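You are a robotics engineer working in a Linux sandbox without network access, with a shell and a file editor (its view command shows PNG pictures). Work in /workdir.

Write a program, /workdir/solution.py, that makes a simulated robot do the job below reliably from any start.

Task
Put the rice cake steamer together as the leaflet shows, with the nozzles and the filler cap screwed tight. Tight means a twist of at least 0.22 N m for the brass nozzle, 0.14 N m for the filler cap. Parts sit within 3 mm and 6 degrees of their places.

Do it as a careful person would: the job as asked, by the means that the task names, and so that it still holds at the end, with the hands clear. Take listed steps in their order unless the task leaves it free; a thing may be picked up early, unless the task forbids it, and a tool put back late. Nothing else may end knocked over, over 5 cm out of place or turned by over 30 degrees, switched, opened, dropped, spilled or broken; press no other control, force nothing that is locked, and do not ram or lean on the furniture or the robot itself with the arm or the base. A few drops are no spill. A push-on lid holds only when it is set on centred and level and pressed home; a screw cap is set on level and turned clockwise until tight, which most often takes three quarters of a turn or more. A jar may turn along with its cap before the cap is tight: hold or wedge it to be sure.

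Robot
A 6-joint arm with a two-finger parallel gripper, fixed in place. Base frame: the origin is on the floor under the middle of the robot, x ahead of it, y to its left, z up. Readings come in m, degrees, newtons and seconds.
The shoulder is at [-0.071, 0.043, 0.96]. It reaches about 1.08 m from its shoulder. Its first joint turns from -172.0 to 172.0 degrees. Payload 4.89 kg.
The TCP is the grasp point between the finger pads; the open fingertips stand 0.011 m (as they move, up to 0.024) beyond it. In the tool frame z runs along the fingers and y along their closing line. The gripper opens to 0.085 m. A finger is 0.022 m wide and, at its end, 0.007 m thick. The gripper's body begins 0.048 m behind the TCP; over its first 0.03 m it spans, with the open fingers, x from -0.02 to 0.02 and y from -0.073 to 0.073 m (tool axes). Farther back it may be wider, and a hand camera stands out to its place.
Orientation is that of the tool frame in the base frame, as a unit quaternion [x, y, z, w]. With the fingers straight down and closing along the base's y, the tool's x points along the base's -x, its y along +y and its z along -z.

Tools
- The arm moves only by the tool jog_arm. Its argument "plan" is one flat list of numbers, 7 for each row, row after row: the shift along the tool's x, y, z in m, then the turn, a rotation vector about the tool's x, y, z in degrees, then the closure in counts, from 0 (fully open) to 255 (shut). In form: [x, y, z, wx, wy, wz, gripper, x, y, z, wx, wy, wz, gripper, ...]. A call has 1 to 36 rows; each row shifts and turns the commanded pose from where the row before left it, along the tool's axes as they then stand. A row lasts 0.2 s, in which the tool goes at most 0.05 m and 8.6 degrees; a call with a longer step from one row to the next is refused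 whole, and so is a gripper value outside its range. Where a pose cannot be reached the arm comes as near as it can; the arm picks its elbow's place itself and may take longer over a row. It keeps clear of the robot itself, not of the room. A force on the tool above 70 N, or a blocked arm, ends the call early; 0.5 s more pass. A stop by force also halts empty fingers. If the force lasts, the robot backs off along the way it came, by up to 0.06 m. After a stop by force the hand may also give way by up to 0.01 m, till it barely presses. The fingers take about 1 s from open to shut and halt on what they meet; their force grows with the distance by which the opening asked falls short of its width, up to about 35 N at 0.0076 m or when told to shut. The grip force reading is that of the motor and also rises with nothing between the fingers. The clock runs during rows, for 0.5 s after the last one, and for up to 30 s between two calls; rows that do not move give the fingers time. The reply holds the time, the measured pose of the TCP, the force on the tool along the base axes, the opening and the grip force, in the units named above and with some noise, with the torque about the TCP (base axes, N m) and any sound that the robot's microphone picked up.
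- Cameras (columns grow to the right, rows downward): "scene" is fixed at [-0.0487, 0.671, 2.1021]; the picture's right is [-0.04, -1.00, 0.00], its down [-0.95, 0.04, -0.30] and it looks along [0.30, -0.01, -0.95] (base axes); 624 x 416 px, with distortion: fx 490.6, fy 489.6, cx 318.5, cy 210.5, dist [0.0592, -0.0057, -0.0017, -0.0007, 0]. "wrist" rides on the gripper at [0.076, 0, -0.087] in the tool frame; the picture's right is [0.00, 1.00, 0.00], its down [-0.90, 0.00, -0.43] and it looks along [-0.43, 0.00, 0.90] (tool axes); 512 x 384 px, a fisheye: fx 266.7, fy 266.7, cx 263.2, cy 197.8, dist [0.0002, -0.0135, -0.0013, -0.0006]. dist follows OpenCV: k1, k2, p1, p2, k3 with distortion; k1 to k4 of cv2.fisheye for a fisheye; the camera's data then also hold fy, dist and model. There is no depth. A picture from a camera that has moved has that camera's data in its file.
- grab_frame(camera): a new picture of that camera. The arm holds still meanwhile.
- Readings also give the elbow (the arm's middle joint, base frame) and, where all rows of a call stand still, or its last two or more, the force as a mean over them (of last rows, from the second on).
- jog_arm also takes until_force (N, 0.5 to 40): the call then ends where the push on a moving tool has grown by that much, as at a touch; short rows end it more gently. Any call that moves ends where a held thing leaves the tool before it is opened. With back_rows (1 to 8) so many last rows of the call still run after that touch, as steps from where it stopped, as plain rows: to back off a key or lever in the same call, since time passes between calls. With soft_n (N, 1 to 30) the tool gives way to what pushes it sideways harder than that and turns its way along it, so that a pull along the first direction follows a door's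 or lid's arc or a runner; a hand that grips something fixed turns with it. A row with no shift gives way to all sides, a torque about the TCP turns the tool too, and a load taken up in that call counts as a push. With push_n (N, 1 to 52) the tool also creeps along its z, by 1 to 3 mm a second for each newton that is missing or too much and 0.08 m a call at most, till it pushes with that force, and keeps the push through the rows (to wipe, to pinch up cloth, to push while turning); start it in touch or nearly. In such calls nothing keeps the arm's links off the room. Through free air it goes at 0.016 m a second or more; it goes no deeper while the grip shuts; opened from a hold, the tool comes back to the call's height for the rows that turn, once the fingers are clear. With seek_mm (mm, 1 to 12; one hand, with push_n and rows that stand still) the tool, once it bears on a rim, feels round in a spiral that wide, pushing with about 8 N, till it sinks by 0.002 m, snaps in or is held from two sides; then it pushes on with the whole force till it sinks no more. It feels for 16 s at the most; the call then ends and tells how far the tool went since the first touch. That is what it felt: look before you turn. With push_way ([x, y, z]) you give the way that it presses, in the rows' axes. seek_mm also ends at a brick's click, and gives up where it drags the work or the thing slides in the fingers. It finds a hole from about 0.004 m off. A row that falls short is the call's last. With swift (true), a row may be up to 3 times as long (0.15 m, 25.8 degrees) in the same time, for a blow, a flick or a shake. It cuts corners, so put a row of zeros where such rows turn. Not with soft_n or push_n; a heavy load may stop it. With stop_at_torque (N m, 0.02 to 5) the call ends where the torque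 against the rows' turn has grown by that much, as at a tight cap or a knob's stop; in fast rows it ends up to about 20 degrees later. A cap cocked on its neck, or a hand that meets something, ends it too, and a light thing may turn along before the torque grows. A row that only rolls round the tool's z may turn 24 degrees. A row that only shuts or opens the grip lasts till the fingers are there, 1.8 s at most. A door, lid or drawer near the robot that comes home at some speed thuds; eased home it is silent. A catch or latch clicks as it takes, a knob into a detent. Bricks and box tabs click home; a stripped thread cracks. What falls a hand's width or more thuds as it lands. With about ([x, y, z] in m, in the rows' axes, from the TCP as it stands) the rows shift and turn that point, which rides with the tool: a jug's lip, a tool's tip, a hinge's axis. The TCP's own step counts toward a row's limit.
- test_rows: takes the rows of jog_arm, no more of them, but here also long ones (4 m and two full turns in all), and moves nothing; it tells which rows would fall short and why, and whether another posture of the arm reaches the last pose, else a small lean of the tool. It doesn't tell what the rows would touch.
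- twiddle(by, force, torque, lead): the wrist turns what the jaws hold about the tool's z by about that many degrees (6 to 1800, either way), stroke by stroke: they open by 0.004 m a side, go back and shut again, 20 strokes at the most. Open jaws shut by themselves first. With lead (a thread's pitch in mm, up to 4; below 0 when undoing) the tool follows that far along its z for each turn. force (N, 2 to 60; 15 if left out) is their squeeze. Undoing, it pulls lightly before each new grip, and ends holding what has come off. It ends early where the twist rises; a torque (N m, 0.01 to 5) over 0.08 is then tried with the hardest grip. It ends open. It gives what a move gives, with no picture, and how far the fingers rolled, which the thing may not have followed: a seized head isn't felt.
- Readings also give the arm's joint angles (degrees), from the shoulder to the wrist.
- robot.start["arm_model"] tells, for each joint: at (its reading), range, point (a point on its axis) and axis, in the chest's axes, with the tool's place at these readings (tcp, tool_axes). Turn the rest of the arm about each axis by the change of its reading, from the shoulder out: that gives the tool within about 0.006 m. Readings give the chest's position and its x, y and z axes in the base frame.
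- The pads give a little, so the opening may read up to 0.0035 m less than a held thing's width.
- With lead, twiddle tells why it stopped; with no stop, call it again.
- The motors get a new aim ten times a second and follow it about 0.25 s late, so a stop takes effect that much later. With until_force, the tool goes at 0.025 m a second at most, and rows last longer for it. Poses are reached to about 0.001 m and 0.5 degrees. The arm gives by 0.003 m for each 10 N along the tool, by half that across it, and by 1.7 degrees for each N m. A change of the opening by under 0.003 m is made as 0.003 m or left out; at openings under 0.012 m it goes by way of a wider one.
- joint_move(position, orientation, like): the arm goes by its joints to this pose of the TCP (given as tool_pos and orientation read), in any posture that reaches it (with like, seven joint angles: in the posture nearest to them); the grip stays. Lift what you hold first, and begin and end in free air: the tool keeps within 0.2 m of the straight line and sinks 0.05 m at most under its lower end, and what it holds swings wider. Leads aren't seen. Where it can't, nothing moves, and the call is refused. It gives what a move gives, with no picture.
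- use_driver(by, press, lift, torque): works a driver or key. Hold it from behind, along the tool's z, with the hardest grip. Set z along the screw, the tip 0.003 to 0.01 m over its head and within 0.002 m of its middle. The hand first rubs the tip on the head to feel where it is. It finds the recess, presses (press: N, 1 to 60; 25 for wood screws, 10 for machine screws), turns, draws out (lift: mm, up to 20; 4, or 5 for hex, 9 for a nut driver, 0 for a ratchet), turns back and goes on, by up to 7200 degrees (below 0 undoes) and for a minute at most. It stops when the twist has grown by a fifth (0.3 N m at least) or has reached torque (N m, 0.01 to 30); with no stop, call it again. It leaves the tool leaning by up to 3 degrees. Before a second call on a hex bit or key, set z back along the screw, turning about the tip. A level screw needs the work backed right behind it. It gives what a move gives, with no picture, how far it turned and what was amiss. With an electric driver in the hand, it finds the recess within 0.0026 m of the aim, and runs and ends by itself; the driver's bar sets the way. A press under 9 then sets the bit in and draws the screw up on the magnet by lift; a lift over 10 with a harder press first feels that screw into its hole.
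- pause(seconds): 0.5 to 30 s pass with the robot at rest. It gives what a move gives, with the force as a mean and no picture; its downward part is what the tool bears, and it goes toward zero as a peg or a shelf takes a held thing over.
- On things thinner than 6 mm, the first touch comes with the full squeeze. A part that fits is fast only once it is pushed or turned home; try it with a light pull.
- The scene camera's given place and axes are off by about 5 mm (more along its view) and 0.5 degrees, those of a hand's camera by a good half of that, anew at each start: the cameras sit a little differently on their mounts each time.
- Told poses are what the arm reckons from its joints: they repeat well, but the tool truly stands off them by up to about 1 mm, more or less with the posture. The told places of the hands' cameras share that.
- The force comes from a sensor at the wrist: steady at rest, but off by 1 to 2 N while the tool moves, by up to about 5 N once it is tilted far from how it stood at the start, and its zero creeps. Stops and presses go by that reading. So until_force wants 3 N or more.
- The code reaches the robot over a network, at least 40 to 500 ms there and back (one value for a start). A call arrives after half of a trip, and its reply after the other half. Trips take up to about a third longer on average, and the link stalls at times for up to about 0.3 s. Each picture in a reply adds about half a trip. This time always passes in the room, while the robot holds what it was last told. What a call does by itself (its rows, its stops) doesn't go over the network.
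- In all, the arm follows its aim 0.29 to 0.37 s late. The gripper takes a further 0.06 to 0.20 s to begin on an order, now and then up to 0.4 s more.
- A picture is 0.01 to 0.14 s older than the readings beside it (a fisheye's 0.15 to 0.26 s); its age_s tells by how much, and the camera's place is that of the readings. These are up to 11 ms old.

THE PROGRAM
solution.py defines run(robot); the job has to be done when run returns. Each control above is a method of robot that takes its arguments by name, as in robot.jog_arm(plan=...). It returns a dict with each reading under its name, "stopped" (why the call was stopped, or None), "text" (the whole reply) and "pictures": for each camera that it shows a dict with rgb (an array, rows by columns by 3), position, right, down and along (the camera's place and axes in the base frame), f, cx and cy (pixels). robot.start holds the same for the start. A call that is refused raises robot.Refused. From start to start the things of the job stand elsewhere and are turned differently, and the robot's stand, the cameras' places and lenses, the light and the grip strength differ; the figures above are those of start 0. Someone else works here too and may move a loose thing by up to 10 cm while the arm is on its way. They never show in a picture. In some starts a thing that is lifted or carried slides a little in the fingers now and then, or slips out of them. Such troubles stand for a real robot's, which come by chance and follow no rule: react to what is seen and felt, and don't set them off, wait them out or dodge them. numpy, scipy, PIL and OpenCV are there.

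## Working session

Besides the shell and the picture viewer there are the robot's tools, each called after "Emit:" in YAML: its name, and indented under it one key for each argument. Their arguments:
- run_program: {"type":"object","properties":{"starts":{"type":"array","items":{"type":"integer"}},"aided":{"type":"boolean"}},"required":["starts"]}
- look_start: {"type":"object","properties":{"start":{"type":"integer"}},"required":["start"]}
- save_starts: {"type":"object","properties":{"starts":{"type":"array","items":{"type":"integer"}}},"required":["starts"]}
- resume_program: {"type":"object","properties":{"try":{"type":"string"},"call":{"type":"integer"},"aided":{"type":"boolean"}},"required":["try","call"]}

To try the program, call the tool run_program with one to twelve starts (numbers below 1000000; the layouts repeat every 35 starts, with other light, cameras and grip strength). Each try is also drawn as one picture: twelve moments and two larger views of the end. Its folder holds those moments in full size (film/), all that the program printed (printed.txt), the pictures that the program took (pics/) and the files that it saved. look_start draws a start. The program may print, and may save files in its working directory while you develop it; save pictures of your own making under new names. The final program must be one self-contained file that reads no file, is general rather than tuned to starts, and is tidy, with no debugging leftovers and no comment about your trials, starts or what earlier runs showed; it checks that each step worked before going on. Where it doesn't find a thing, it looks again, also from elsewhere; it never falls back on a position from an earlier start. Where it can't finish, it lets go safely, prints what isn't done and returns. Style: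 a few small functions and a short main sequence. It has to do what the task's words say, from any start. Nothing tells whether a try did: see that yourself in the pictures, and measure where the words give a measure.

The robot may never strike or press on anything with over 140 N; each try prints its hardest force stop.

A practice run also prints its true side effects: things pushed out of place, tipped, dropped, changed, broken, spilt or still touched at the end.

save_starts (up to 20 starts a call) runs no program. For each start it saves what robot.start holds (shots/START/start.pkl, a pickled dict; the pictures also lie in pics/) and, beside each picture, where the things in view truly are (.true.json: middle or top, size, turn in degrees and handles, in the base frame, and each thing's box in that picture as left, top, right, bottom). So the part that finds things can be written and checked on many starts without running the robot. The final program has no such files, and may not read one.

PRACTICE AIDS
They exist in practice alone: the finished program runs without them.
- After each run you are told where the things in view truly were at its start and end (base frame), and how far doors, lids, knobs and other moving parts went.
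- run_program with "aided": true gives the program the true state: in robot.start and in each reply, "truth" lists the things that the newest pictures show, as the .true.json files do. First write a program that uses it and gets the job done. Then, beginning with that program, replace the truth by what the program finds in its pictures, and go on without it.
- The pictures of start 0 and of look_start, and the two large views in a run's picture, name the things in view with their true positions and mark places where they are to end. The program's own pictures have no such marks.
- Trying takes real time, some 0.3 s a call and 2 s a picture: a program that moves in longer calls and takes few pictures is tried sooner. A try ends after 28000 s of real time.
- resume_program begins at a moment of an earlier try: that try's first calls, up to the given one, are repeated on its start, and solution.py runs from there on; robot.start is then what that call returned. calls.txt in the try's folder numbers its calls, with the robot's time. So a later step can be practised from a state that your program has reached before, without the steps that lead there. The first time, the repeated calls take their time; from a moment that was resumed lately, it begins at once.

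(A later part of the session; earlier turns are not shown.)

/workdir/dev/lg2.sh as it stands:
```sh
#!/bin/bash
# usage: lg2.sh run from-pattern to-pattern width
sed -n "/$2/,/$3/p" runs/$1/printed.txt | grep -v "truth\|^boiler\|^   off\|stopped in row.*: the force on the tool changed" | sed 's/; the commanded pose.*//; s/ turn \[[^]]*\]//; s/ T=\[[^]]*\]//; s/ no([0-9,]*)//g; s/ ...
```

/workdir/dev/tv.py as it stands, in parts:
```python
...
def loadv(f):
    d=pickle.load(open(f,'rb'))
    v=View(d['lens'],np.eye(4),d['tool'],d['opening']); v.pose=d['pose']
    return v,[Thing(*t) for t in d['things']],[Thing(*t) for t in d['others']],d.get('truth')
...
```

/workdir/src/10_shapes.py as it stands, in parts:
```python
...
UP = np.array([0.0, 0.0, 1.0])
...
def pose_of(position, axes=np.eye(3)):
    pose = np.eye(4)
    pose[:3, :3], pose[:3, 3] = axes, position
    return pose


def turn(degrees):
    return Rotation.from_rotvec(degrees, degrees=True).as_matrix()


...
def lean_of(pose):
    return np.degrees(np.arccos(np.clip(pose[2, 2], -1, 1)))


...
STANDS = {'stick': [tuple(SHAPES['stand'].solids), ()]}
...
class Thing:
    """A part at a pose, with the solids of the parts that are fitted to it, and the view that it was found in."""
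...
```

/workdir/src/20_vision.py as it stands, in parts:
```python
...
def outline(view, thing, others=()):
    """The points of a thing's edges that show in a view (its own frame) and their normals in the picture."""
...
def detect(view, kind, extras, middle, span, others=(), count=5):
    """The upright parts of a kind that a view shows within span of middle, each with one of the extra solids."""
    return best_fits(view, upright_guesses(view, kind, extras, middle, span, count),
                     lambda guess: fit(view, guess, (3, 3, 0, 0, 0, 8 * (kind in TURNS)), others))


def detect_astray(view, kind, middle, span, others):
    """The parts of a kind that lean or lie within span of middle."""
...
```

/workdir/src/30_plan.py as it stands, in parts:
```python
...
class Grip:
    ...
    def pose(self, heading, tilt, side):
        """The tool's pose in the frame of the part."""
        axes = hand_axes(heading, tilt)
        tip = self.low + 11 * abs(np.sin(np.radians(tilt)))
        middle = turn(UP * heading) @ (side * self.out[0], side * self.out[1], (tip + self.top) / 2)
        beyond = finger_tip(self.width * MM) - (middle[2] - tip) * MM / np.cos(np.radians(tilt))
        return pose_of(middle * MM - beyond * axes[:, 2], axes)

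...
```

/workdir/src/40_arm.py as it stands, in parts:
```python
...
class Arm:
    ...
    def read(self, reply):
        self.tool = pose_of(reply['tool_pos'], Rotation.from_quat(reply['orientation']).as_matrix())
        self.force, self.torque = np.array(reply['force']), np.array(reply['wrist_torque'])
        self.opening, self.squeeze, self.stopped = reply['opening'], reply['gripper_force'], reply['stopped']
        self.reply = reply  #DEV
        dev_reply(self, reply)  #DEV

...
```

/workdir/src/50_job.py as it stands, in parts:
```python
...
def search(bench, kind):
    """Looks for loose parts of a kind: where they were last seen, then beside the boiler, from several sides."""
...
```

```bash
cd /workdir && for s in 0 1 12; do echo "=== $s"; dev/lg2.sh 015_start$s "NOTE dish ok" "NOTE tube ok" 200 ; done; grep -A12 "plan stick" runs/015_start15/printed.txt | grep -n "put down" ; grep -B6 -A1 "off 34.7" runs/015_start15/printed.txt | cut -c1-250; grep -B3 -A1 "off 11.2" runs/015_start8/printed.txt | cut -c1-250
```

```text
=== 0
NOTE dish ok
 loose tu(624,522) tu(673,470) tu(575,575) sl(511,516) sl(602,415) sl(560,463) st(719,543)
plan tube (673,470) cost 0.1 tilt 0 pick slack 144 roll -93 place slack 51 roll -93
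 pick tube q 0.98 moved [ 0.2 -0.2 0. ] lean 0.0 err [-0. 0.4 0.3] tilt 0 [v11]
 shut t=109.2 p=[673.2 468.6 847.5] F=[-0.2 0.1 0.9] w=33.9 sq=35
NOTE topple tube toward -68
 loose tu(624,522) tu(575,575) tu(673,469) sl(511,516) sl(560,463) sl(602,414) st(719,543)
plan tube (575,575) cost 0.1 tilt 0 pick slack 144 roll -92 place slack 51 roll -93
 pick tube q 0.97 moved [ 0.2 -0.4 0. ] lean 0.0 err [ 0.1 -0.4 0.3] tilt 0 [v13]
 shut t=136.5 p=[574.9 575.1 847. ] F=[-0.1 -0.2 0.6] w=33.9 sq=35
 put down [0.5751 0.5746 0.7443] lean 0 off 0.0 t=144.2 p=[574.5 575.1 847. ] F=[-0.1 0.1 0.8] w=33.9 sq=35
NOTE tube ok
=== 1
NOTE dish ok
 loose tu(638,547) tu(591,601) tu(686,493) sl(574,489) sl(621,435) sl(526,543) st(735,566)
plan tube (686,493) cost 5.9 tilt -16 pick slack 133 roll 73 place slack 37 roll 21
 pick tube q 0.97 moved [-0.3 0.4 -0. ] lean 0.0 err [-1. 0.4 -1.2] tilt 0 [v19]
 shut t=191.1 p=[684. 494.5 848. ] F=[-0.4 -0.3 0.8] w=33.3 sq=23
NOTE topple tube toward 133
 loose tu(591,601) tu(654,541 L8) tu(639,548) sl(621,435) sl(571,487) sl(526,543) st(735,566)
plan tube (591,601) cost 5.9 tilt -16 pick slack 128 roll 73 place slack 37 roll 21
 pick tube q 0.99 moved [-0.4 -0.2 0.2] lean 0.0 err [-1.4 -0.2 -1. ] tilt 0 [v21]
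 shut t=220.2 p=[587.9 602.5 848.7] F=[-0.2 -0.1 0.7] w=33.3 sq=23
 put down [0.2967 0.919 0.7428] lean 0 off -0.0 t=232.5 p=[296.9 916. 848.5] F=[0.6 1.1 0.2] w=33.3 sq=23
NOTE tube ok
=== 12
NOTE dish ok
 loose tu(715,507) tu(775,483) tu(817,405) sl(654,445) sl(705,394) sl(756,343) st(861,480)
plan tube (817,405) cost 1.4 tilt -4 pick slack 60 roll -92 place slack 39 roll -86
 pick tube q 0.95 moved [ 0.3 -0.2 0.1] lean 0.0 err [-0.6 0.2 -0.4] tilt 0 [v11]
 shut t=129.6 p=[818.3 404.9 847.2] F=[-0.9 -0.6 0.1] w=32.8 sq=34
NOTE topple tube toward -83
 loose tu(775,483) tu(715,507) tu(715,507) sl(654,445) sl(705,395) sl(756,344) st(861,480)
plan tube (775,483) cost 1.4 tilt -4 pick slack 55 roll -96 place slack 39 roll -86
 pick tube q 0.97 moved [ 0.1 -0. 0.1] lean 0.0 err [-1.2 -0. -0.4] tilt 0 [v13]
 shut t=166.5 p=[775.1 482.6 848.1] F=[-0.7 -0.5 0.4] w=33.5 sq=34
 put down [0.4132 0.8428 0.7435] lean 0 off 0.0 t=179.7 p=[413.9 841.4 848. ] F=[-1. -0.2 0.7] w=33.5 sq=34
NOTE tube ok
20:   put down [0.2649 0.8436 0.7436] lean 0 off 34.7 t=371.2 p=[243.  843.7 867. ] F=[-1.9  1.8  0.1] T=[-0.13 -0.05 -0.24] w=14.1 sq=21
48:   put down [0.1856 0.9604 0.7516] lean 90 off 31.0 t=465.1 p=[254.1 861.9 803.9] F=[-1.3  0.7  2.1] T=[-0.06 -0.19 -0.05] w=13.6 sq=20
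62:   put down [0.2649 0.8436 0.7436] lean 0 off 2.5 t=506.3 p=[243.6 844.6 875. ] F=[-1.6  1.4  1.5] T=[-0.12 -0.09 -0.18] w=13.6 sq=21
plan stick (670,462) cost 12.3 tilt 65 pick slack 27 roll 132 place slack 195 roll 136
    pick stick q 0.79 moved [ 0.4  0.1 -1.6] turn [-0.  0.  0.] lean 89.1 err [-0.4  1.2 -4. ] tilt 86 [v31]
    askew stick q 0.96 moved [ 0.5 -0.3 -2.3] turn [ 3.1 -0.1  0.2] lean 86.0 err [-0.5  0.6 -1. ] tilt 86 [v32]
   shut t=355.0 p=[672.6 547.8 780.9] F=[-0.4  0.3  0.1] T=[-0.01 -0.07 -0.02] w=14.1 sq=21
   0.86/0.89/0.93/ held stick q 0.93 moved [-1.  -0.9  0.4] turn [ 0.1  1.1 -0.4] lean 85.9 err [0.2 0.1 0. ] tilt 86 [v33]
   t=371.2 stopped in row 3: the force on the tool changed by as much as was asked; the commanded pose now lies on the row's line, as far along as the tool got
   put down [0.2649 0.8436 0.7436] lean 0 off 34.7 t=371.2 p=[243.  843.7 867. ] F=[-1.9  1.8  0.1] T=[-0.13 -0.05 -0.24] w=14.1 sq=21
   loose no(103,856) no(155,808) no(206,761) ca(618,548) tu(549,490) tu(655,395) sl(595,332) sl(548,395) sl(491,430) st(250,784 L88)
   shut t=299.4 p=[540.9 372.6 774.2] F=[-0.2  0.9  0.2] T=[-0.09 -0.05 -0.04] w=33.3 sq=22
   0.81/0.93/0.93/ held tube q 0.93 moved [ 0.  -0.7 -0.6] turn [-0.6  0.2 -0.3] lean 92.3 err [0.1 0.  0.6] tilt 92 [v33]
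   t=308.7 stopped in row 7: the force on the tool changed by as much as was asked; the commanded pose now lies on the row's line, as far along as the tool got
   put down [0.592  0.3915 0.7441] lean 0 off 11.2 t=308.7 p=[594.  403.8 855.5] F=[0.9 1.1 0.2] T=[-0.11  0.05 -0.04] w=33.3 sq=22
   loose no(99,779) no(114,722) no(198,680) ca(652,481) tu(593,391) tu(567,445) tu(677,334) sl(615,273) sl(486,366) sl(242,782) st(722,409)
```

```bash
cd /workdir && dev/lg2.sh 015_start15 "off 34.7" "off 31.0" 210; grep -n "truth" runs/015_start15/printed.txt | tail -1 | cut -c1-900; ls runs/015_start15 | grep trouble
```

```text
 put down [0.2649 0.8436 0.7436] lean 0 off 34.7 t=371.2 p=[243. 843.7 867. ] F=[-1.9 1.8 0.1] w=14.1 sq=21
 loose tu(549,490) tu(655,395) sl(595,332) sl(548,395) sl(491,430) st(250,784 L88)
plan stick (250,784) cost 10.9 tilt 80 pick slack 30 roll 120 place slack 51 roll 40
 pick stick q 0.92 moved [0.3 0.3 1. ] lean 88.1 err [-0.2 -0. 0.9] tilt 92 [v35]
 askew stick q 0.99 moved [0.2 0.3 3.1] lean 89.3 err [-0.4 -0. 1.5] tilt 92 [v36]
 t=403.7 stops so far: 1, the hardest at 70 N | stopped in row 1: the force on the tool passed its limit at 70 N (the readings are from after the stop)
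Trouble: the arm was stopped (stopped in row 1: the force on the tool passed its limit at 70 N (the readings are from after the stop)
 TROUBLE call 147 t=403.7 p=[161.2 868.5 782.6] F=[-0.4 0.1 5.2] w=0.0 sq=11
 t=406.1 stops so far: 1, the hardest at 70 N
 t=408.3 stops so far: 1, the hardest at 70 N
 t=410.6 stops so far: 1, the hardest at 70 N
 t=415.5 stops so far: 1, the hardest at 70 N
 t=428.1 stops so far: 1, the hardest at 70 N
 t=429.9 stops so far: 1, the hardest at 70 N
 loose tu(549,490) tu(655,395) sl(595,332) sl(548,395) sl(491,430) st(250,785 L87)
plan stick (250,785) cost 9.2 tilt 80 pick slack 33 roll 119 place slack 51 roll 40
 t=445.3 stops so far: 1, the hardest at 70 N
 t=448.0 stops so far: 1, the hardest at 70 N
 pick stick q 0.91 moved [0.6 0.5 1.7] lean 87.4 err [0. 0.7 0.1] tilt 92 [v40]
 askew stick q 0.98 moved [0.3 0.3 6. ] lean 90.6 err [-0.2 0.6 0.6] tilt 92 [v41]
 t=453.3 stops so far: 1, the hardest at 70 N
 t=454.9 stops so far: 1, the hardest at 70 N
 shut t=454.9 p=[161.8 868.4 773.6] F=[-1.2 1.4 0.6] w=13.6 sq=20
 t=456.8 stops so far: 1, the hardest at 70 N
 0.77/1.00/0.89/ held stick q 1.00 moved [-0.5 0.7 2. ] lean 91.9 err [-0.8 1.4 1.3] tilt 92 [v42]
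 t=463.6 stops so far: 1, the hardest at 70 N
 put down [0.1856 0.9604 0.7516] lean 90 off 31.0 t=465.1 p=[254.1 861.9 803.9] F=[-1.3 0.7 2.1] w=13.6 sq=20
81:      truth [('steamer boiler', [0.426, 0.686, 0.788], 0), ('drip dish', [0.426, 0.688, 0.826], 0), ('bamboo tube', [0.549, 0.49, 0.799], 0), ('rattan sleeve', [0.491, 0.431, 0.764], 0), ('bamboo tube', [0.224, 0.909, 0.763], 92), ('rattan sleeve', [0.548, 0.396, 0.764], 0), ('bamboo tube', [0.655, 0.396, 0.799], 0), ('rattan sleeve', [0.595, 0.333, 0.764], 0), ('push stick', [0.2, 0.832, 0.753], 92), ('brass nozzle', [0.103, 0.856, 0.76], 0), ('brass nozzle', [0.155, 0.809, 0.76], 0), ('filler cap', [0.619, 0.549, 0.755], 0)]
v018_trouble_wrist.jpg
v018_trouble_wrist.pkl
v019_trouble_scene.jpg
v019_trouble_scene.pkl
v028_trouble_wrist.jpg
v028_trouble_wrist.pkl
v029_trouble_scene.jpg
v029_trouble_scene.pkl
v037_trouble_wrist.jpg
v037_trouble_wrist.pkl
v038_trouble_scene.jpg
v038_trouble_scene.pkl
```

View /workdir/runs/015_start15/v036_askew_stick.jpg

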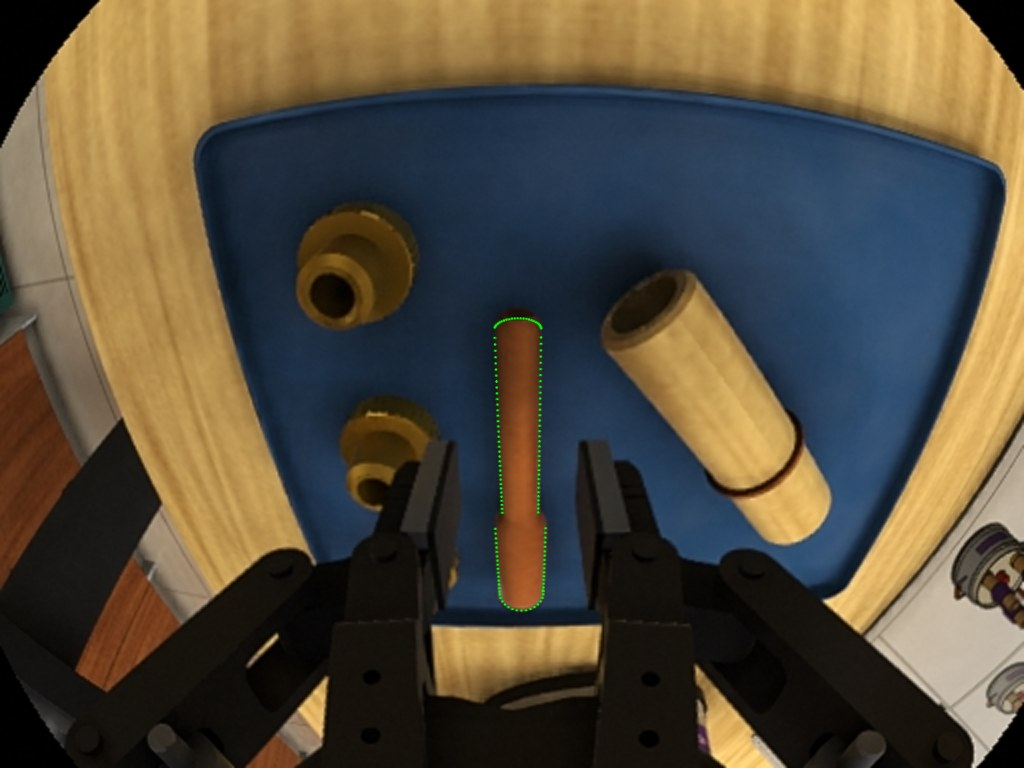

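```bash
cd /workdir && cat > dev/t11.py <<'EOF'
exec(open('dev/tv.py').read())
N={'tube':'bamboo tube','stick':'push stick'}
kind=sys.argv[1]
for f in sorted(glob.glob('runs/015_*/v*loose.pkl')):
    v,T,O,tr=loadv(f)
    ts=[t for t in tr or [] if t['name']==N[kind]]
    if not any(t['tilt']>10 for t in ts): continue
    b=[x for x in tr if 'boiler' in x['name']]
    B=[Thing('boiler',pose_of((*b[0]['centre'][:2],0.74),turn(UP*b[0]['yaw'])))] if b else []
    middle=np.r_[v.pose[:2, 3] + 0.3 * v.pose[:2, 2] * (v.pose[2, 3] - 0.74), 0.744]
    F0=detect(v,kind,STANDS.get(kind,[()]),middle,0.28,B,3 if kind=='stick' else 5)
    F=detect_astray(v,kind,middle,0.28,B)
    def d(p): return min(np.linalg.norm(p.middle[:3,3]-t['centre']) for t in ts)*1000
    def s(p,q): return '%.2f %s L%.0f n%d'%(q,'ok' if d(p)<9 else 'd%.0f'%d(p),lean_of(p.pose),len(outline(v,p,B)[0]))
    print(f[14:-10],[t['tilt'] for t in ts if t['tilt']>10],'U:',' | '.join(s(p,q) for p,q in F0[:4] if q>0.7 and d(p)>9),'A:',' | '.join(s(p,q) for p,q in F[:6] if q>0.7 and (d(p)>9 or lean_of(p.pose)>3)),flush=True)
EOF
(timeout 550 python3 dev/t11.py stick > dev/t11s.txt &  timeout 550 python3 dev/t11.py tube > dev/t11t.txt; wait); cat dev/t11s.txt; echo; cat dev/t11t.txt
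```

```text
0/v016 [92] U: 0.75 d84 L0 n76 | 0.75 d83 L0 n76 A: 0.97 ok L89 n159 | 0.96 ok L88 n159 | 0.90 d82 L3 n72 | 0.90 d79 L3 n72 | 0.82 d55 L78 n144 | 0.75 d209 L103 n50
1/v024 [83] U: 0.79 d57 L0 n37 | 0.75 d58 L0 n32 | 0.73 d72 L0 n48 A: 0.98 ok L82 n156 | 0.94 ok L89 n154 | 0.83 d59 L10 n65 | 0.80 d68 L5 n58 | 0.80 d60 L87 n122 | 0.73 d50 L87 n134
1/v029 [83] U:  A: 0.96 ok L80 n156 | 0.91 d68 L13 n75 | 0.91 d10 L88 n154 | 0.78 d265 L12 n47 | 0.76 d55 L91 n154 | 0.76 d62 L84 n155
10/v026 [92] U: 0.78 d63 L0 n57 | 0.71 d75 L0 n56 A: 0.94 ok L87 n155 | 0.93 ok L91 n155 | 0.89 d72 L5 n62 | 0.88 d67 L3 n48 | 0.81 d67 L3 n47 | 0.81 d62 L14 n71
12/v016 [92] U: 0.80 d80 L0 n73 | 0.79 d80 L0 n73 A: 0.95 ok L88 n163 | 0.89 d82 L2 n75 | 0.88 d80 L3 n75 | 0.88 d84 L2 n73 | 0.85 ok L95 n157 | 0.81 ok L83 n152
12/v019 [92] U: 0.77 d66 L0 n34 | 0.71 d66 L0 n34 | 0.71 d79 L0 n40 A: 1.00 d65 L2 n28 | 0.99 ok L91 n154 | 0.98 ok L90 n154 | 0.80 d75 L14 n75 | 0.79 d74 L7 n63 | 0.78 d300 L100 n14
15/v025 [86] U: 1.00 d60 L0 n24 | 1.00 d59 L0 n24 | 0.83 d72 L0 n48 A: 0.97 ok L85 n156 | 0.96 d66 L11 n74 | 0.94 ok L92 n154 | 0.83 d70 L3 n56 | 0.80 d61 L21 n94 | 0.72 d53 L93 n162
15/v030 [86] U: 0.71 d60 L0 n60 A: 0.97 ok L89 n155 | 0.94 ok L92 n155 | 0.92 d64 L7 n72 | 0.92 d63 L7 n74 | 0.79 d58 L20 n102 | 0.72 d52 L97 n155
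15/v034 [92] U:  A: 0.99 ok L88 n155 | 0.96 ok L95 n154 | 0.89 d68 L11 n78 | 0.87 d68 L11 n76 | 0.79 d65 L18 n90 | 0.76 d25 L93 n155
15/v039 [92] U: 0.77 d75 L0 n59 | 0.75 d64 L0 n24 A: 1.00 ok L87 n156 | 0.93 ok L96 n154 | 0.91 d69 L11 n76 | 0.91 d69 L11 n76 | 0.75 d333 L71 n110 | 0.75 d65 L19 n91
15/v043 [92] U: 0.73 d68 L0 n73 | 0.72 d69 L0 n73 A: 0.99 ok L94 n156 | 0.95 ok L101 n154 | 0.81 d66 L8 n75 | 0.76 d70 L5 n58 | 0.73 d64 L13 n89 | 0.72 d305 L100 n46
17/v030 [92] U: 0.74 d83 L0 n43 | 0.72 d70 L0 n60 A: 0.93 ok L91 n165 | 0.88 d82 L6 n62 | 0.85 d76 L12 n81 | 0.84 d15 L108 n147 | 0.75 d61 L8 n48 | 0.74 d70 L95 n137
19/v020 [86] U:  A: 0.98 ok L84 n155 | 0.92 d66 L13 n76 | 0.90 ok L79 n157 | 0.86 d78 L4 n24 | 0.84 d71 L16 n76 | 0.76 d57 L17 n56
19/v026 [84] U:  A: 1.00 ok L82 n120 | 0.99 d9 L82 n122 | 0.98 ok L82 n121 | 0.85 d59 L91 n66 | 0.80 d82 L71 n56 | 0.80 d80 L3 n75
44/v017 [92] U: 0.73 d83 L0 n65 A: 0.99 d77 L4 n71 | 0.98 ok L85 n165 | 0.97 d81 L4 n71 | 0.96 ok L86 n165 | 0.96 d78 L3 n71 | 0.82 d11 L85 n152
44/v022 [92] U: 0.71 d74 L0 n55 A: 0.93 d70 L10 n73 | 0.93 d69 L10 n73 | 0.90 ok L90 n155 | 0.87 ok L95 n154 | 0.86 d66 L5 n56 | 0.74 d62 L10 n47
44/v027 [92] U: 0.79 d83 L0 n28 | 0.78 d70 L0 n50 | 0.71 d69 L0 n50 A: 0.99 d76 L11 n73 | 0.97 d76 L11 n73 | 0.94 ok L87 n154 | 0.94 ok L87 n154 | 0.91 d70 L4 n58 | 0.81 d9 L85 n156
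44/v032 [92] U:  A: 0.94 ok L88 n166 | 0.93 ok L88 n166 | 0.79 d289 L89 n54 | 0.71 d14 L82 n154 | 0.70 d31 L81 n158
44/v035 [92] U:  A: 0.97 ok L89 n153 | 0.97 ok L91 n153 | 0.77 d31 L67 n148 | 0.74 d57 L92 n166 | 0.73 d248 L112 n62 | 0.72 d21 L87 n155
44/v040 [92] U: 0.90 d78 L0 n37 | 0.88 d65 L0 n37 A: 1.00 d70 L13 n73 | 0.99 d73 L14 n73 | 0.96 ok L89 n154 | 0.96 ok L94 n154 | 0.83 d64 L24 n94 | 0.78 d16 L87 n156
44/v045 [92] U: 0.76 d63 L0 n59 A: 0.99 d67 L9 n73 | 0.97 ok L88 n155 | 0.97 d68 L9 n73 | 0.97 d67 L9 n73 | 0.94 ok L95 n153 | 0.78 d55 L90 n168
44/v048 [92] U: 0.88 d66 L0 n37 | 0.87 d65 L0 n37 | 0.86 d78 L0 n37 A: 0.99 d69 L13 n73 | 0.95 ok L87 n156 | 0.91 d67 L5 n56 | 0.89 d66 L8 n56 | 0.89 d14 L107 n153 | 0.89 d81 L8 n65
47/v023 [92] U: 0.81 d77 L0 n64 A: 1.00 ok L86 n156 | 1.00 ok L89 n156 | 0.85 d77 L1 n56 | 0.84 d54 L92 n137 | 0.82 d54 L89 n137 | 0.80 d16 L83 n158
47/v029 [92] U:  A: 0.96 ok L91 n158 | 0.95 d65 L5 n73 | 0.95 ok L93 n156 | 0.85 d61 L9 n39 | 0.80 d198 L102 n52 | 0.73 d60 L5 n53
6/v020 [92] U:  A: 0.93 d86 L18 n51 | 0.92 d86 L9 n48 | 0.91 ok L89 n162 | 0.91 d79 L7 n71 | 0.88 d11 L92 n160 | 0.76 d67 L95 n143
6/v023 [92] U: 0.83 d77 L0 n43 | 0.82 d65 L0 n28 | 0.73 d64 L0 n34 A: 0.92 ok L89 n154 | 0.92 d69 L13 n75 | 0.91 d76 L2 n48 | 0.91 ok L93 n154 | 0.78 d68 L8 n63 | 0.74 d67 L99 n158
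6/v026 [92] U: 0.88 d77 L0 n43 | 0.84 d77 L0 n43 | 0.80 d65 L0 n31 A: 1.00 d79 L3 n24 | 0.94 ok L88 n154 | 0.93 d69 L13 n75 | 0.92 ok L90 n154 | 0.84 d65 L2 n47 | 0.84 d62 L6 n43
6/v031 [92] U: 0.90 d71 L0 n63 | 0.89 d71 L0 n63 | 0.82 d63 L0 n60 A: 0.93 d66 L8 n75 | 0.91 d73 L3 n51 | 0.91 ok L89 n156 | 0.88 ok L96 n154 | 0.84 d66 L11 n81 | 0.81 d67 L102 n142
6/v036 [92] U: 0.73 d79 L0 n44 | 0.71 d66 L0 n43 A: 0.98 ok L88 n155 | 0.95 d69 L14 n75 | 0.91 d10 L100 n159 | 0.90 d73 L14 n75 | 0.89 d75 L5 n55 | 0.82 d67 L99 n158
7/v035 [92] U: 0.77 d66 L0 n63 A: 1.00 ok L95 n154 | 0.98 ok L89 n156 | 0.94 d66 L9 n75 | 0.84 d63 L16 n92 | 0.79 d38 L94 n156 | 0.73 d44 L81 n164
8/v039 [85] U:  A: 0.95 d71 L13 n76 | 0.95 ok L80 n156 | 0.93 d10 L90 n155 | 0.88 d73 L10 n56 | 0.81 d340 L74 n27 | 0.79 d291 L79 n57
8/v044 [85] U: 0.81 d68 L0 n64 | 0.81 d79 L0 n58 | 0.81 d68 L0 n64 A: 0.98 ok L78 n156 | 0.97 ok L77 n156 | 0.97 d74 L7 n75 | 0.96 d74 L7 n75 | 0.93 d72 L7 n75 | 0.87 d59 L94 n121

0/v012 [101] U:  A: 0.85 ok L93 n145 | 0.72 d95 L89 n178 | 0.71 d105 L90 n185
0/v014 [101] U:  A: 0.86 ok L100 n201 | 0.80 d110 L97 n26 | 0.79 d133 L90 n40 | 0.73 d114 L82 n107
0/v016 [101] U:  A: 0.73 ok L99 n201 | 0.73 ok L98 n203
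0/v020 [101] U: 0.73 d338 L0 n57 A: 0.90 d336 L10 n51 | 0.78 d385 L73 n22 | 0.76 d405 L94 n88 | 0.71 d342 L12 n53
1/v020 [92] U:  A: 0.98 ok L6 n101 | 0.96 d10 L8 n102 | 0.88 ok L99 n213 | 0.85 ok L85 n213
1/v022 [92] U:  A: 0.89 ok L82 n206
1/v024 [92] U:  A: 0.86 ok L3 n166 | 0.85 ok L82 n206
1/v029 [92] U:  A: 0.90 ok L92 n202
1/v033 [92] U:  A: 0.80 d86 L84 n179
10/v012 [92] U:  A: 0.98 ok L6 n101 | 0.95 ok L94 n184 | 0.89 ok L82 n193 | 0.76 d85 L100 n177 | 0.72 d36 L81 n229
10/v015 [92] U:  A: 1.00 ok L94 n205 | 1.00 ok L94 n205 | 0.95 d10 L6 n102 | 0.72 d38 L84 n229
10/v018 [92] U: 0.72 d39 L0 n85 A: 1.00 ok L95 n205 | 0.77 d39 L16 n78 | 0.77 ok L4 n141 | 0.74 d38 L88 n207 | 0.73 d274 L59 n180
12/v012 [103] U:  A: 0.81 ok L85 n150 | 0.75 d214 L84 n39 | 0.72 d262 L96 n23
12/v014 [103] U:  A: 0.79 ok L95 n203 | 0.76 d79 L15 n147 | 0.76 d47 L30 n37 | 0.73 d199 L90 n37 | 0.70 d76 L101 n119
12/v016 [103] U:  A: 0.77 ok L78 n225 | 0.73 d199 L87 n35
12/v019 [103] U:  A: 0.87 d261 L102 n37 | 0.83 d241 L95 n41 | 0.75 d224 L86 n44
12/v023 [103] U:  A: 0.93 ok L105 n135 | 0.80 ok L77 n172 | 0.76 d87 L26 n111
15/v012 [92] U:  A: 0.94 ok L89 n206 | 0.92 d233 L88 n14
15/v016 [92] U:  A: 1.00 ok L85 n13 | 1.00 d24 L89 n22 | 0.89 ok L4 n152 | 0.87 d150 L90 n119 | 0.82 d203 L91 n42 | 0.78 d175 L90 n108
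15/v020 [92] U:  A: 0.71 d148 L6 n103
15/v021 [92] U:  A: 0.76 d208 L81 n38 | 0.75 d186 L107 n37 | 0.70 d107 L76 n41
15/v023 [92] U:  A: 0.73 d165 L95 n183 | 0.72 d158 L93 n199
15/v025 [92] U:  A: 0.72 d166 L94 n187
15/v030 [92] U:  A: 0.77 d125 L67 n70 | 0.73 d112 L9 n62 | 0.71 d165 L86 n193
15/v034 [92] U:  A: 1.00 ok L92 n213 | 1.00 ok L92 n213 | 0.99 ok L95 n183
15/v039 [92] U:  A: 0.97 ok L95 n184 | 0.96 ok L94 n213 | 0.96 ok L94 n213 | 0.87 d221 L77 n61 | 0.87 d219 L77 n61 | 0.86 d255 L92 n27
15/v043 [92] U:  A: 0.94 ok L95 n213 | 0.94 ok L95 n213 | 0.71 d260 L107 n59
15/v047 [92] U:  A: 0.85 ok L85 n229 | 0.80 d259 L89 n40 | 0.75 d284 L12 n59 | 0.72 d156 L84 n195
17/v012 [92] U:  A: 0.90 ok L95 n213 | 0.90 d9 L8 n107 | 0.89 ok L96 n213 | 0.72 d40 L90 n194
17/v015 [92] U:  A: 0.91 ok L87 n140 | 0.86 d217 L87 n64
17/v016 [92] U:  A: 1.00 d284 L88 n25 | 0.97 ok L95 n194 | 0.97 ok L95 n194 | 0.83 ok L5 n161 | 0.70 d32 L80 n211
17/v021 [92] U:  A: 0.99 ok L95 n183 | 0.99 ok L95 n184 | 0.77 d37 L89 n251
17/v025 [92, 92] U:  A: 1.00 ok L4 n58 | 0.85 d46 L100 n60
17/v026 [92, 92] U:  A: 0.73 d101 L96 n114
17/v028 [92, 92] U:  A: 0.89 ok L3 n146 | 0.76 d293 L90 n133 | 0.72 d286 L105 n78
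17/v030 [92, 92] U:  A: 
17/v034 [92, 92] U:  A: 0.77 d244 L79 n81
19/v012 [92] U:  A: 0.87 ok L84 n204 | 0.71 d39 L77 n220 | 0.71 d32 L79 n219
47/v012 [84] U:  A: 0.99 ok L87 n203 | 0.77 d227 L94 n47 | 0.73 d203 L95 n67 | 0.72 d30 L101 n189
47/v015 [92] U:  A: 0.98 ok L92 n198 | 0.97 ok L92 n197 | 0.96 ok L93 n196 | 0.71 d44 L98 n189
6/v012 [104] U:  A: 0.88 ok L97 n162 | 0.73 d102 L102 n157 | 0.70 d109 L87 n188
7/v012 [92] U:  A: 1.00 d269 L84 n18 | 0.99 ok L93 n181 | 0.94 d9 L8 n102 | 0.91 d217 L93 n37
7/v016 [92] U:  A: 0.92 ok L87 n125 | 0.84 d47 L85 n74 | 0.82 d32 L98 n84 | 0.82 d10 L102 n123 | 0.70 d233 L6 n23
8/v012 [92] U:  A: 0.97 ok L91 n205 | 0.96 ok L92 n205 | 0.73 d34 L80 n226
8/v017 [92] U:  A: 0.99 ok L94 n182 | 0.76 d35 L91 n206
8/v020 [92] U:  A: 0.99 ok L94 n205 | 0.99 ok L94 n205
8/v025 [92] U:  A: 1.00 d238 L77 n16 | 1.00 ok L94 n183 | 0.99 ok L93 n183 | 0.77 ok L5 n161 | 0.76 d36 L90 n207
8/v030 [92] U:  A: 0.95 ok L100 n227 | 0.76 d37 L85 n183 | 0.72 d147 L77 n183 | 0.70 d284 L97 n116
```

```bash
cd /workdir && python3 - <<'EOF'
import re,glob,collections
D=collections.defaultdict(list)
for f in glob.glob('runs/01[45]_*/printed.txt'):
    for l in open(f):
        m=re.search(r'(pick|askew|held|check|boiler) (\w+) q ([\d.]+)',l)
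        if m: D[m[1],m[2]].append(float(m[3]))
for k in sorted(D): v=sorted(D[k]); print(k,len(v),v[:9],'med',v[len(v)//2])
EOF
dev/lg2.sh 015_start44 "NOTE topple stick" "twists" 150 | grep -v "^ loose" | head -50
```

```text
('askew', 'stick') 31 [0.59, 0.62, 0.62, 0.65, 0.66, 0.66, 0.67, 0.68, 0.74] med 0.95
('askew', 'tube') 15 [0.0, 0.0, 0.0, 0.0, 0.0, 0.0, 0.91, 0.93, 0.93] med 0.93
('boiler', 'boiler') 269 [0.39, 0.66, 0.68, 0.68, 0.71, 0.71, 0.72, 0.73, 0.73] med 0.86
('check', 'cap') 9 [0.95, 0.96, 0.96, 0.96, 0.98, 0.98, 0.99, 0.99, 0.99] med 0.98
('check', 'dish') 22 [0.82, 0.82, 0.82, 0.83, 0.83, 0.85, 0.86, 0.88, 0.89] med 0.92
('check', 'nozzle') 30 [0.84, 0.85, 0.85, 0.86, 0.87, 0.87, 0.87, 0.89, 0.89] med 0.92
('check', 'sleeve') 27 [0.75, 0.76, 0.77, 0.78, 0.8, 0.81, 0.81, 0.84, 0.84] med 0.86
('check', 'stick') 19 [0.82, 0.84, 0.87, 0.88, 0.89, 0.9, 0.91, 0.91, 0.92] med 0.92
('check', 'tube') 27 [0.87, 0.89, 0.89, 0.9, 0.91, 0.91, 0.92, 0.93, 0.93] med 0.93
('held', 'cap') 20 [0.86, 0.88, 0.89, 0.93, 0.93, 0.94, 0.94, 0.96, 0.96] med 0.96
('held', 'dish') 45 [0.73, 0.9, 0.9, 0.91, 0.92, 0.93, 0.93, 0.93, 0.94] med 0.96
('held', 'nozzle') 60 [0.8, 0.8, 0.83, 0.83, 0.84, 0.85, 0.86, 0.86, 0.86] med 0.92
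('held', 'sleeve') 58 [0.75, 0.82, 0.83, 0.85, 0.86, 0.86, 0.86, 0.87, 0.87] med 0.91
('held', 'stick') 53 [0.88, 0.89, 0.91, 0.91, 0.91, 0.91, 0.92, 0.92, 0.92] med 0.96
('held', 'tube') 67 [0.76, 0.8, 0.84, 0.85, 0.86, 0.86, 0.87, 0.87, 0.87] med 0.92
('pick', 'cap') 12 [0.06, 0.96, 0.96, 0.99, 0.99, 0.99, 1.0, 1.0, 1.0] med 1.0
('pick', 'dish') 27 [0.93, 0.93, 0.95, 0.95, 0.96, 0.96, 0.96, 0.96, 0.96] med 0.97
('pick', 'nozzle') 31 [0.81, 0.83, 0.85, 0.85, 0.85, 0.85, 0.86, 0.86, 0.87] med 0.91
('pick', 'sleeve') 32 [0.15, 0.84, 0.85, 0.86, 0.86, 0.87, 0.89, 0.89, 0.9] med 0.91
('pick', 'stick') 62 [0.3, 0.37, 0.41, 0.41, 0.41, 0.42, 0.47, 0.48, 0.58] med 0.89
('pick', 'tube') 72 [0.0, 0.0, 0.0, 0.0, 0.0, 0.0, 0.53, 0.62, 0.65] med 0.96
NOTE topple stick toward 79
plan stick (724,522) cost 0.0 tilt 0 pick slack 45 roll -100 place slack 177 roll -100
 pick stick q 0.58 moved [ 3.7 1.9 -0.2] lean 3.8 err [ 22.4 -46.8 55.5] tilt 92 [v18]
 askew stick q 0.65 moved [-1.1 -0.3 -0.4] lean 8.5 err [ 22.5 -45.5 54.7] tilt 92 [v19]
 t=209.6 out of reach, approached as far as the arm can: row 1 (row 1: joint 3 at its end (1 is at the shoulder); short by 0.003 m and 1.0 degrees)
Trouble: the part is not in the fingers
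 TROUBLE call 85 t=211.3 p=[739. 539.9 918.3] F=[-0.4 0.5 0.5] w=0.0 sq=23
 t=217.2 out of reach, approached as far as the arm can: row 3 (row 3: joint 3 at its end (1 is at the shoulder); short by 0.011 m and 0.0 degrees)
plan stick (714,555) cost 0.0 tilt 0 pick slack 90 roll 78 place slack 177 roll 80
 pick stick q 0.41 moved [-2.9 -3.5 -0.5] lean 9.9 err [ 5.1 -35.1 60.6] tilt 92 [v23]
 askew stick q 0.74 moved [ 12.5 -37.1 5. ] lean 16.2 err [ 10.7 -39.8 64.4] tilt 92 [v24]
Trouble: the part is not in the fingers
 TROUBLE call 100 t=250.8 p=[710.2 550.9 876.5] F=[ 0. -0.7 -0.4] w=0.0 sq=24
plan stick (726,519) cost 0.1 tilt 0 pick slack 56 roll 124 place slack 177 roll 120
 pick stick q 0.41 moved [ 0. 3.6 -0.6] lean 10.7 err [ 12.9 -41.1 59.3] tilt 92 [v28]
 askew stick q 0.66 moved [ 0.1 -0.1 -3.6] lean 11.0 err [ 12.9 -44.3 56.3] tilt 92 [v29]
Trouble: the part is not in the fingers
 TROUBLE call 115 t=295.2 p=[713.7 541.1 870.6] F=[-0.2 -0.2 0.7] w=0.0 sq=23
plan cap (674,596) cost 9.1 tilt 0 pick slack 70 roll -165 place slack 140 roll -150
 pick cap q 1.00 moved [ 0.6 -0.3 -0.1] lean 0.0 err [ 0.6 0.3 -0.3] tilt 0 [v33]
 shut t=337.7 p=[674.5 595.7 773.5] F=[-0.3 0.3 0.2] w=32.0 sq=28
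 0.97/0.98/0.98/ held cap q 0.97 moved [-0.3 -0. 0.3] lean 0.2 err [ 0.1 -0.3 0.1] tilt 0 [v34]
 put down [0.6637 0.5036 0.7438] lean 0 off -1.1 t=355.8 p=[663.5 504.4 772.2] F=[0. 0.2 0.3] w=32.0 sq=29
plan stick (730,512) cost 19.7 tilt 80 pick slack 20 roll 109 place slack 92 roll -9
 pick stick q 0.73 moved [ 0. 0.2 -2.2] lean 89.2 err [-0.2 2.3 -3.5] tilt 92 [v36]
 askew stick q 0.98 moved [-1.7 -0.1 4.2] lean 92.0 err [-0.7 2.4 -0.5] tilt 92 [v37]
Trouble: something is in the way of the fingers
 TROUBLE call 144 t=387.1 p=[690. 627.1 778.2] F=[0.1 0.2 1.1] w=29.9 sq=0
plan stick (713,556) cost 0.1 tilt 0 pick slack 87 roll -94 place slack 177 roll -90
 pick stick q 0.41 moved [ 1.2 -0.5 -0.2] lean 13.6 err [ 12.1 -34.7 59.2] tilt 92 [v41]
 askew stick q 0.67 moved [ 4.6 -20.5 -11. ] lean 4.5 err [ 15.9 -36.8 50.2] tilt 92 [v42]
Trouble: the part is not in the fingers
 TROUBLE call 158 t=427.5 p=[726.4 541.2 865.9] F=[-0.1 0. 0.7] w=0.0 sq=23
plan cap (664,505) cost 2.1 tilt 0 pick slack 139 roll 110 place slack 140 roll 110
 pick cap q 0.96 moved [-0.4 -0. -0.1] lean 0.0 err [ 0.4 0.7 -0.3] tilt 0 [v46]
 shut t=470.7 p=[663.7 504.1 774.7] F=[ 0.1 -0.3 0.4] w=32.0 sq=29
 1.00/1.00/1.00/ held cap q 1.00 moved [0. 0. 0.] lean 0.1 err [-0.5 0.7 -0.4] tilt 0 [v47]
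 put down [0.6637 0.5036 0.7438] lean 0 off -0.1 t=480.9 p=[664.4 502.9 774.7] F=[0.1 0.2 0.9] w=32.0 sq=29
plan stick (727,519) cost 0.1 tilt 0 pick slack 42 roll -95 place slack 177 roll -100
 pick stick q 0.37 moved [ 4.7 3.4 -0.3] lean 13.4 err [ 18.2 -37.9 58.2] tilt 92 [v49]
 askew stick q 0.66 moved [-2.4 -0.3 3.4] lean 19.7 err [ 19. -33. 59.7] tilt 92 [v50]
 t=510.1 out of reach, approached as far as the arm can: row 1 (row 1: joint 3 at its end (1 is at the shoulder); short by 0.004 m and 1.0 degrees)
Trouble: the part is not in the fingers
 TROUBLE call 187 t=511.9 p=[724.5 556.8 923.5] F=[-0.6 -0.5 0.4] w=0.0 sq=24
Not done: nozzle, cap, tube, sleeve, stick
 
twists left 11 real 1365
```

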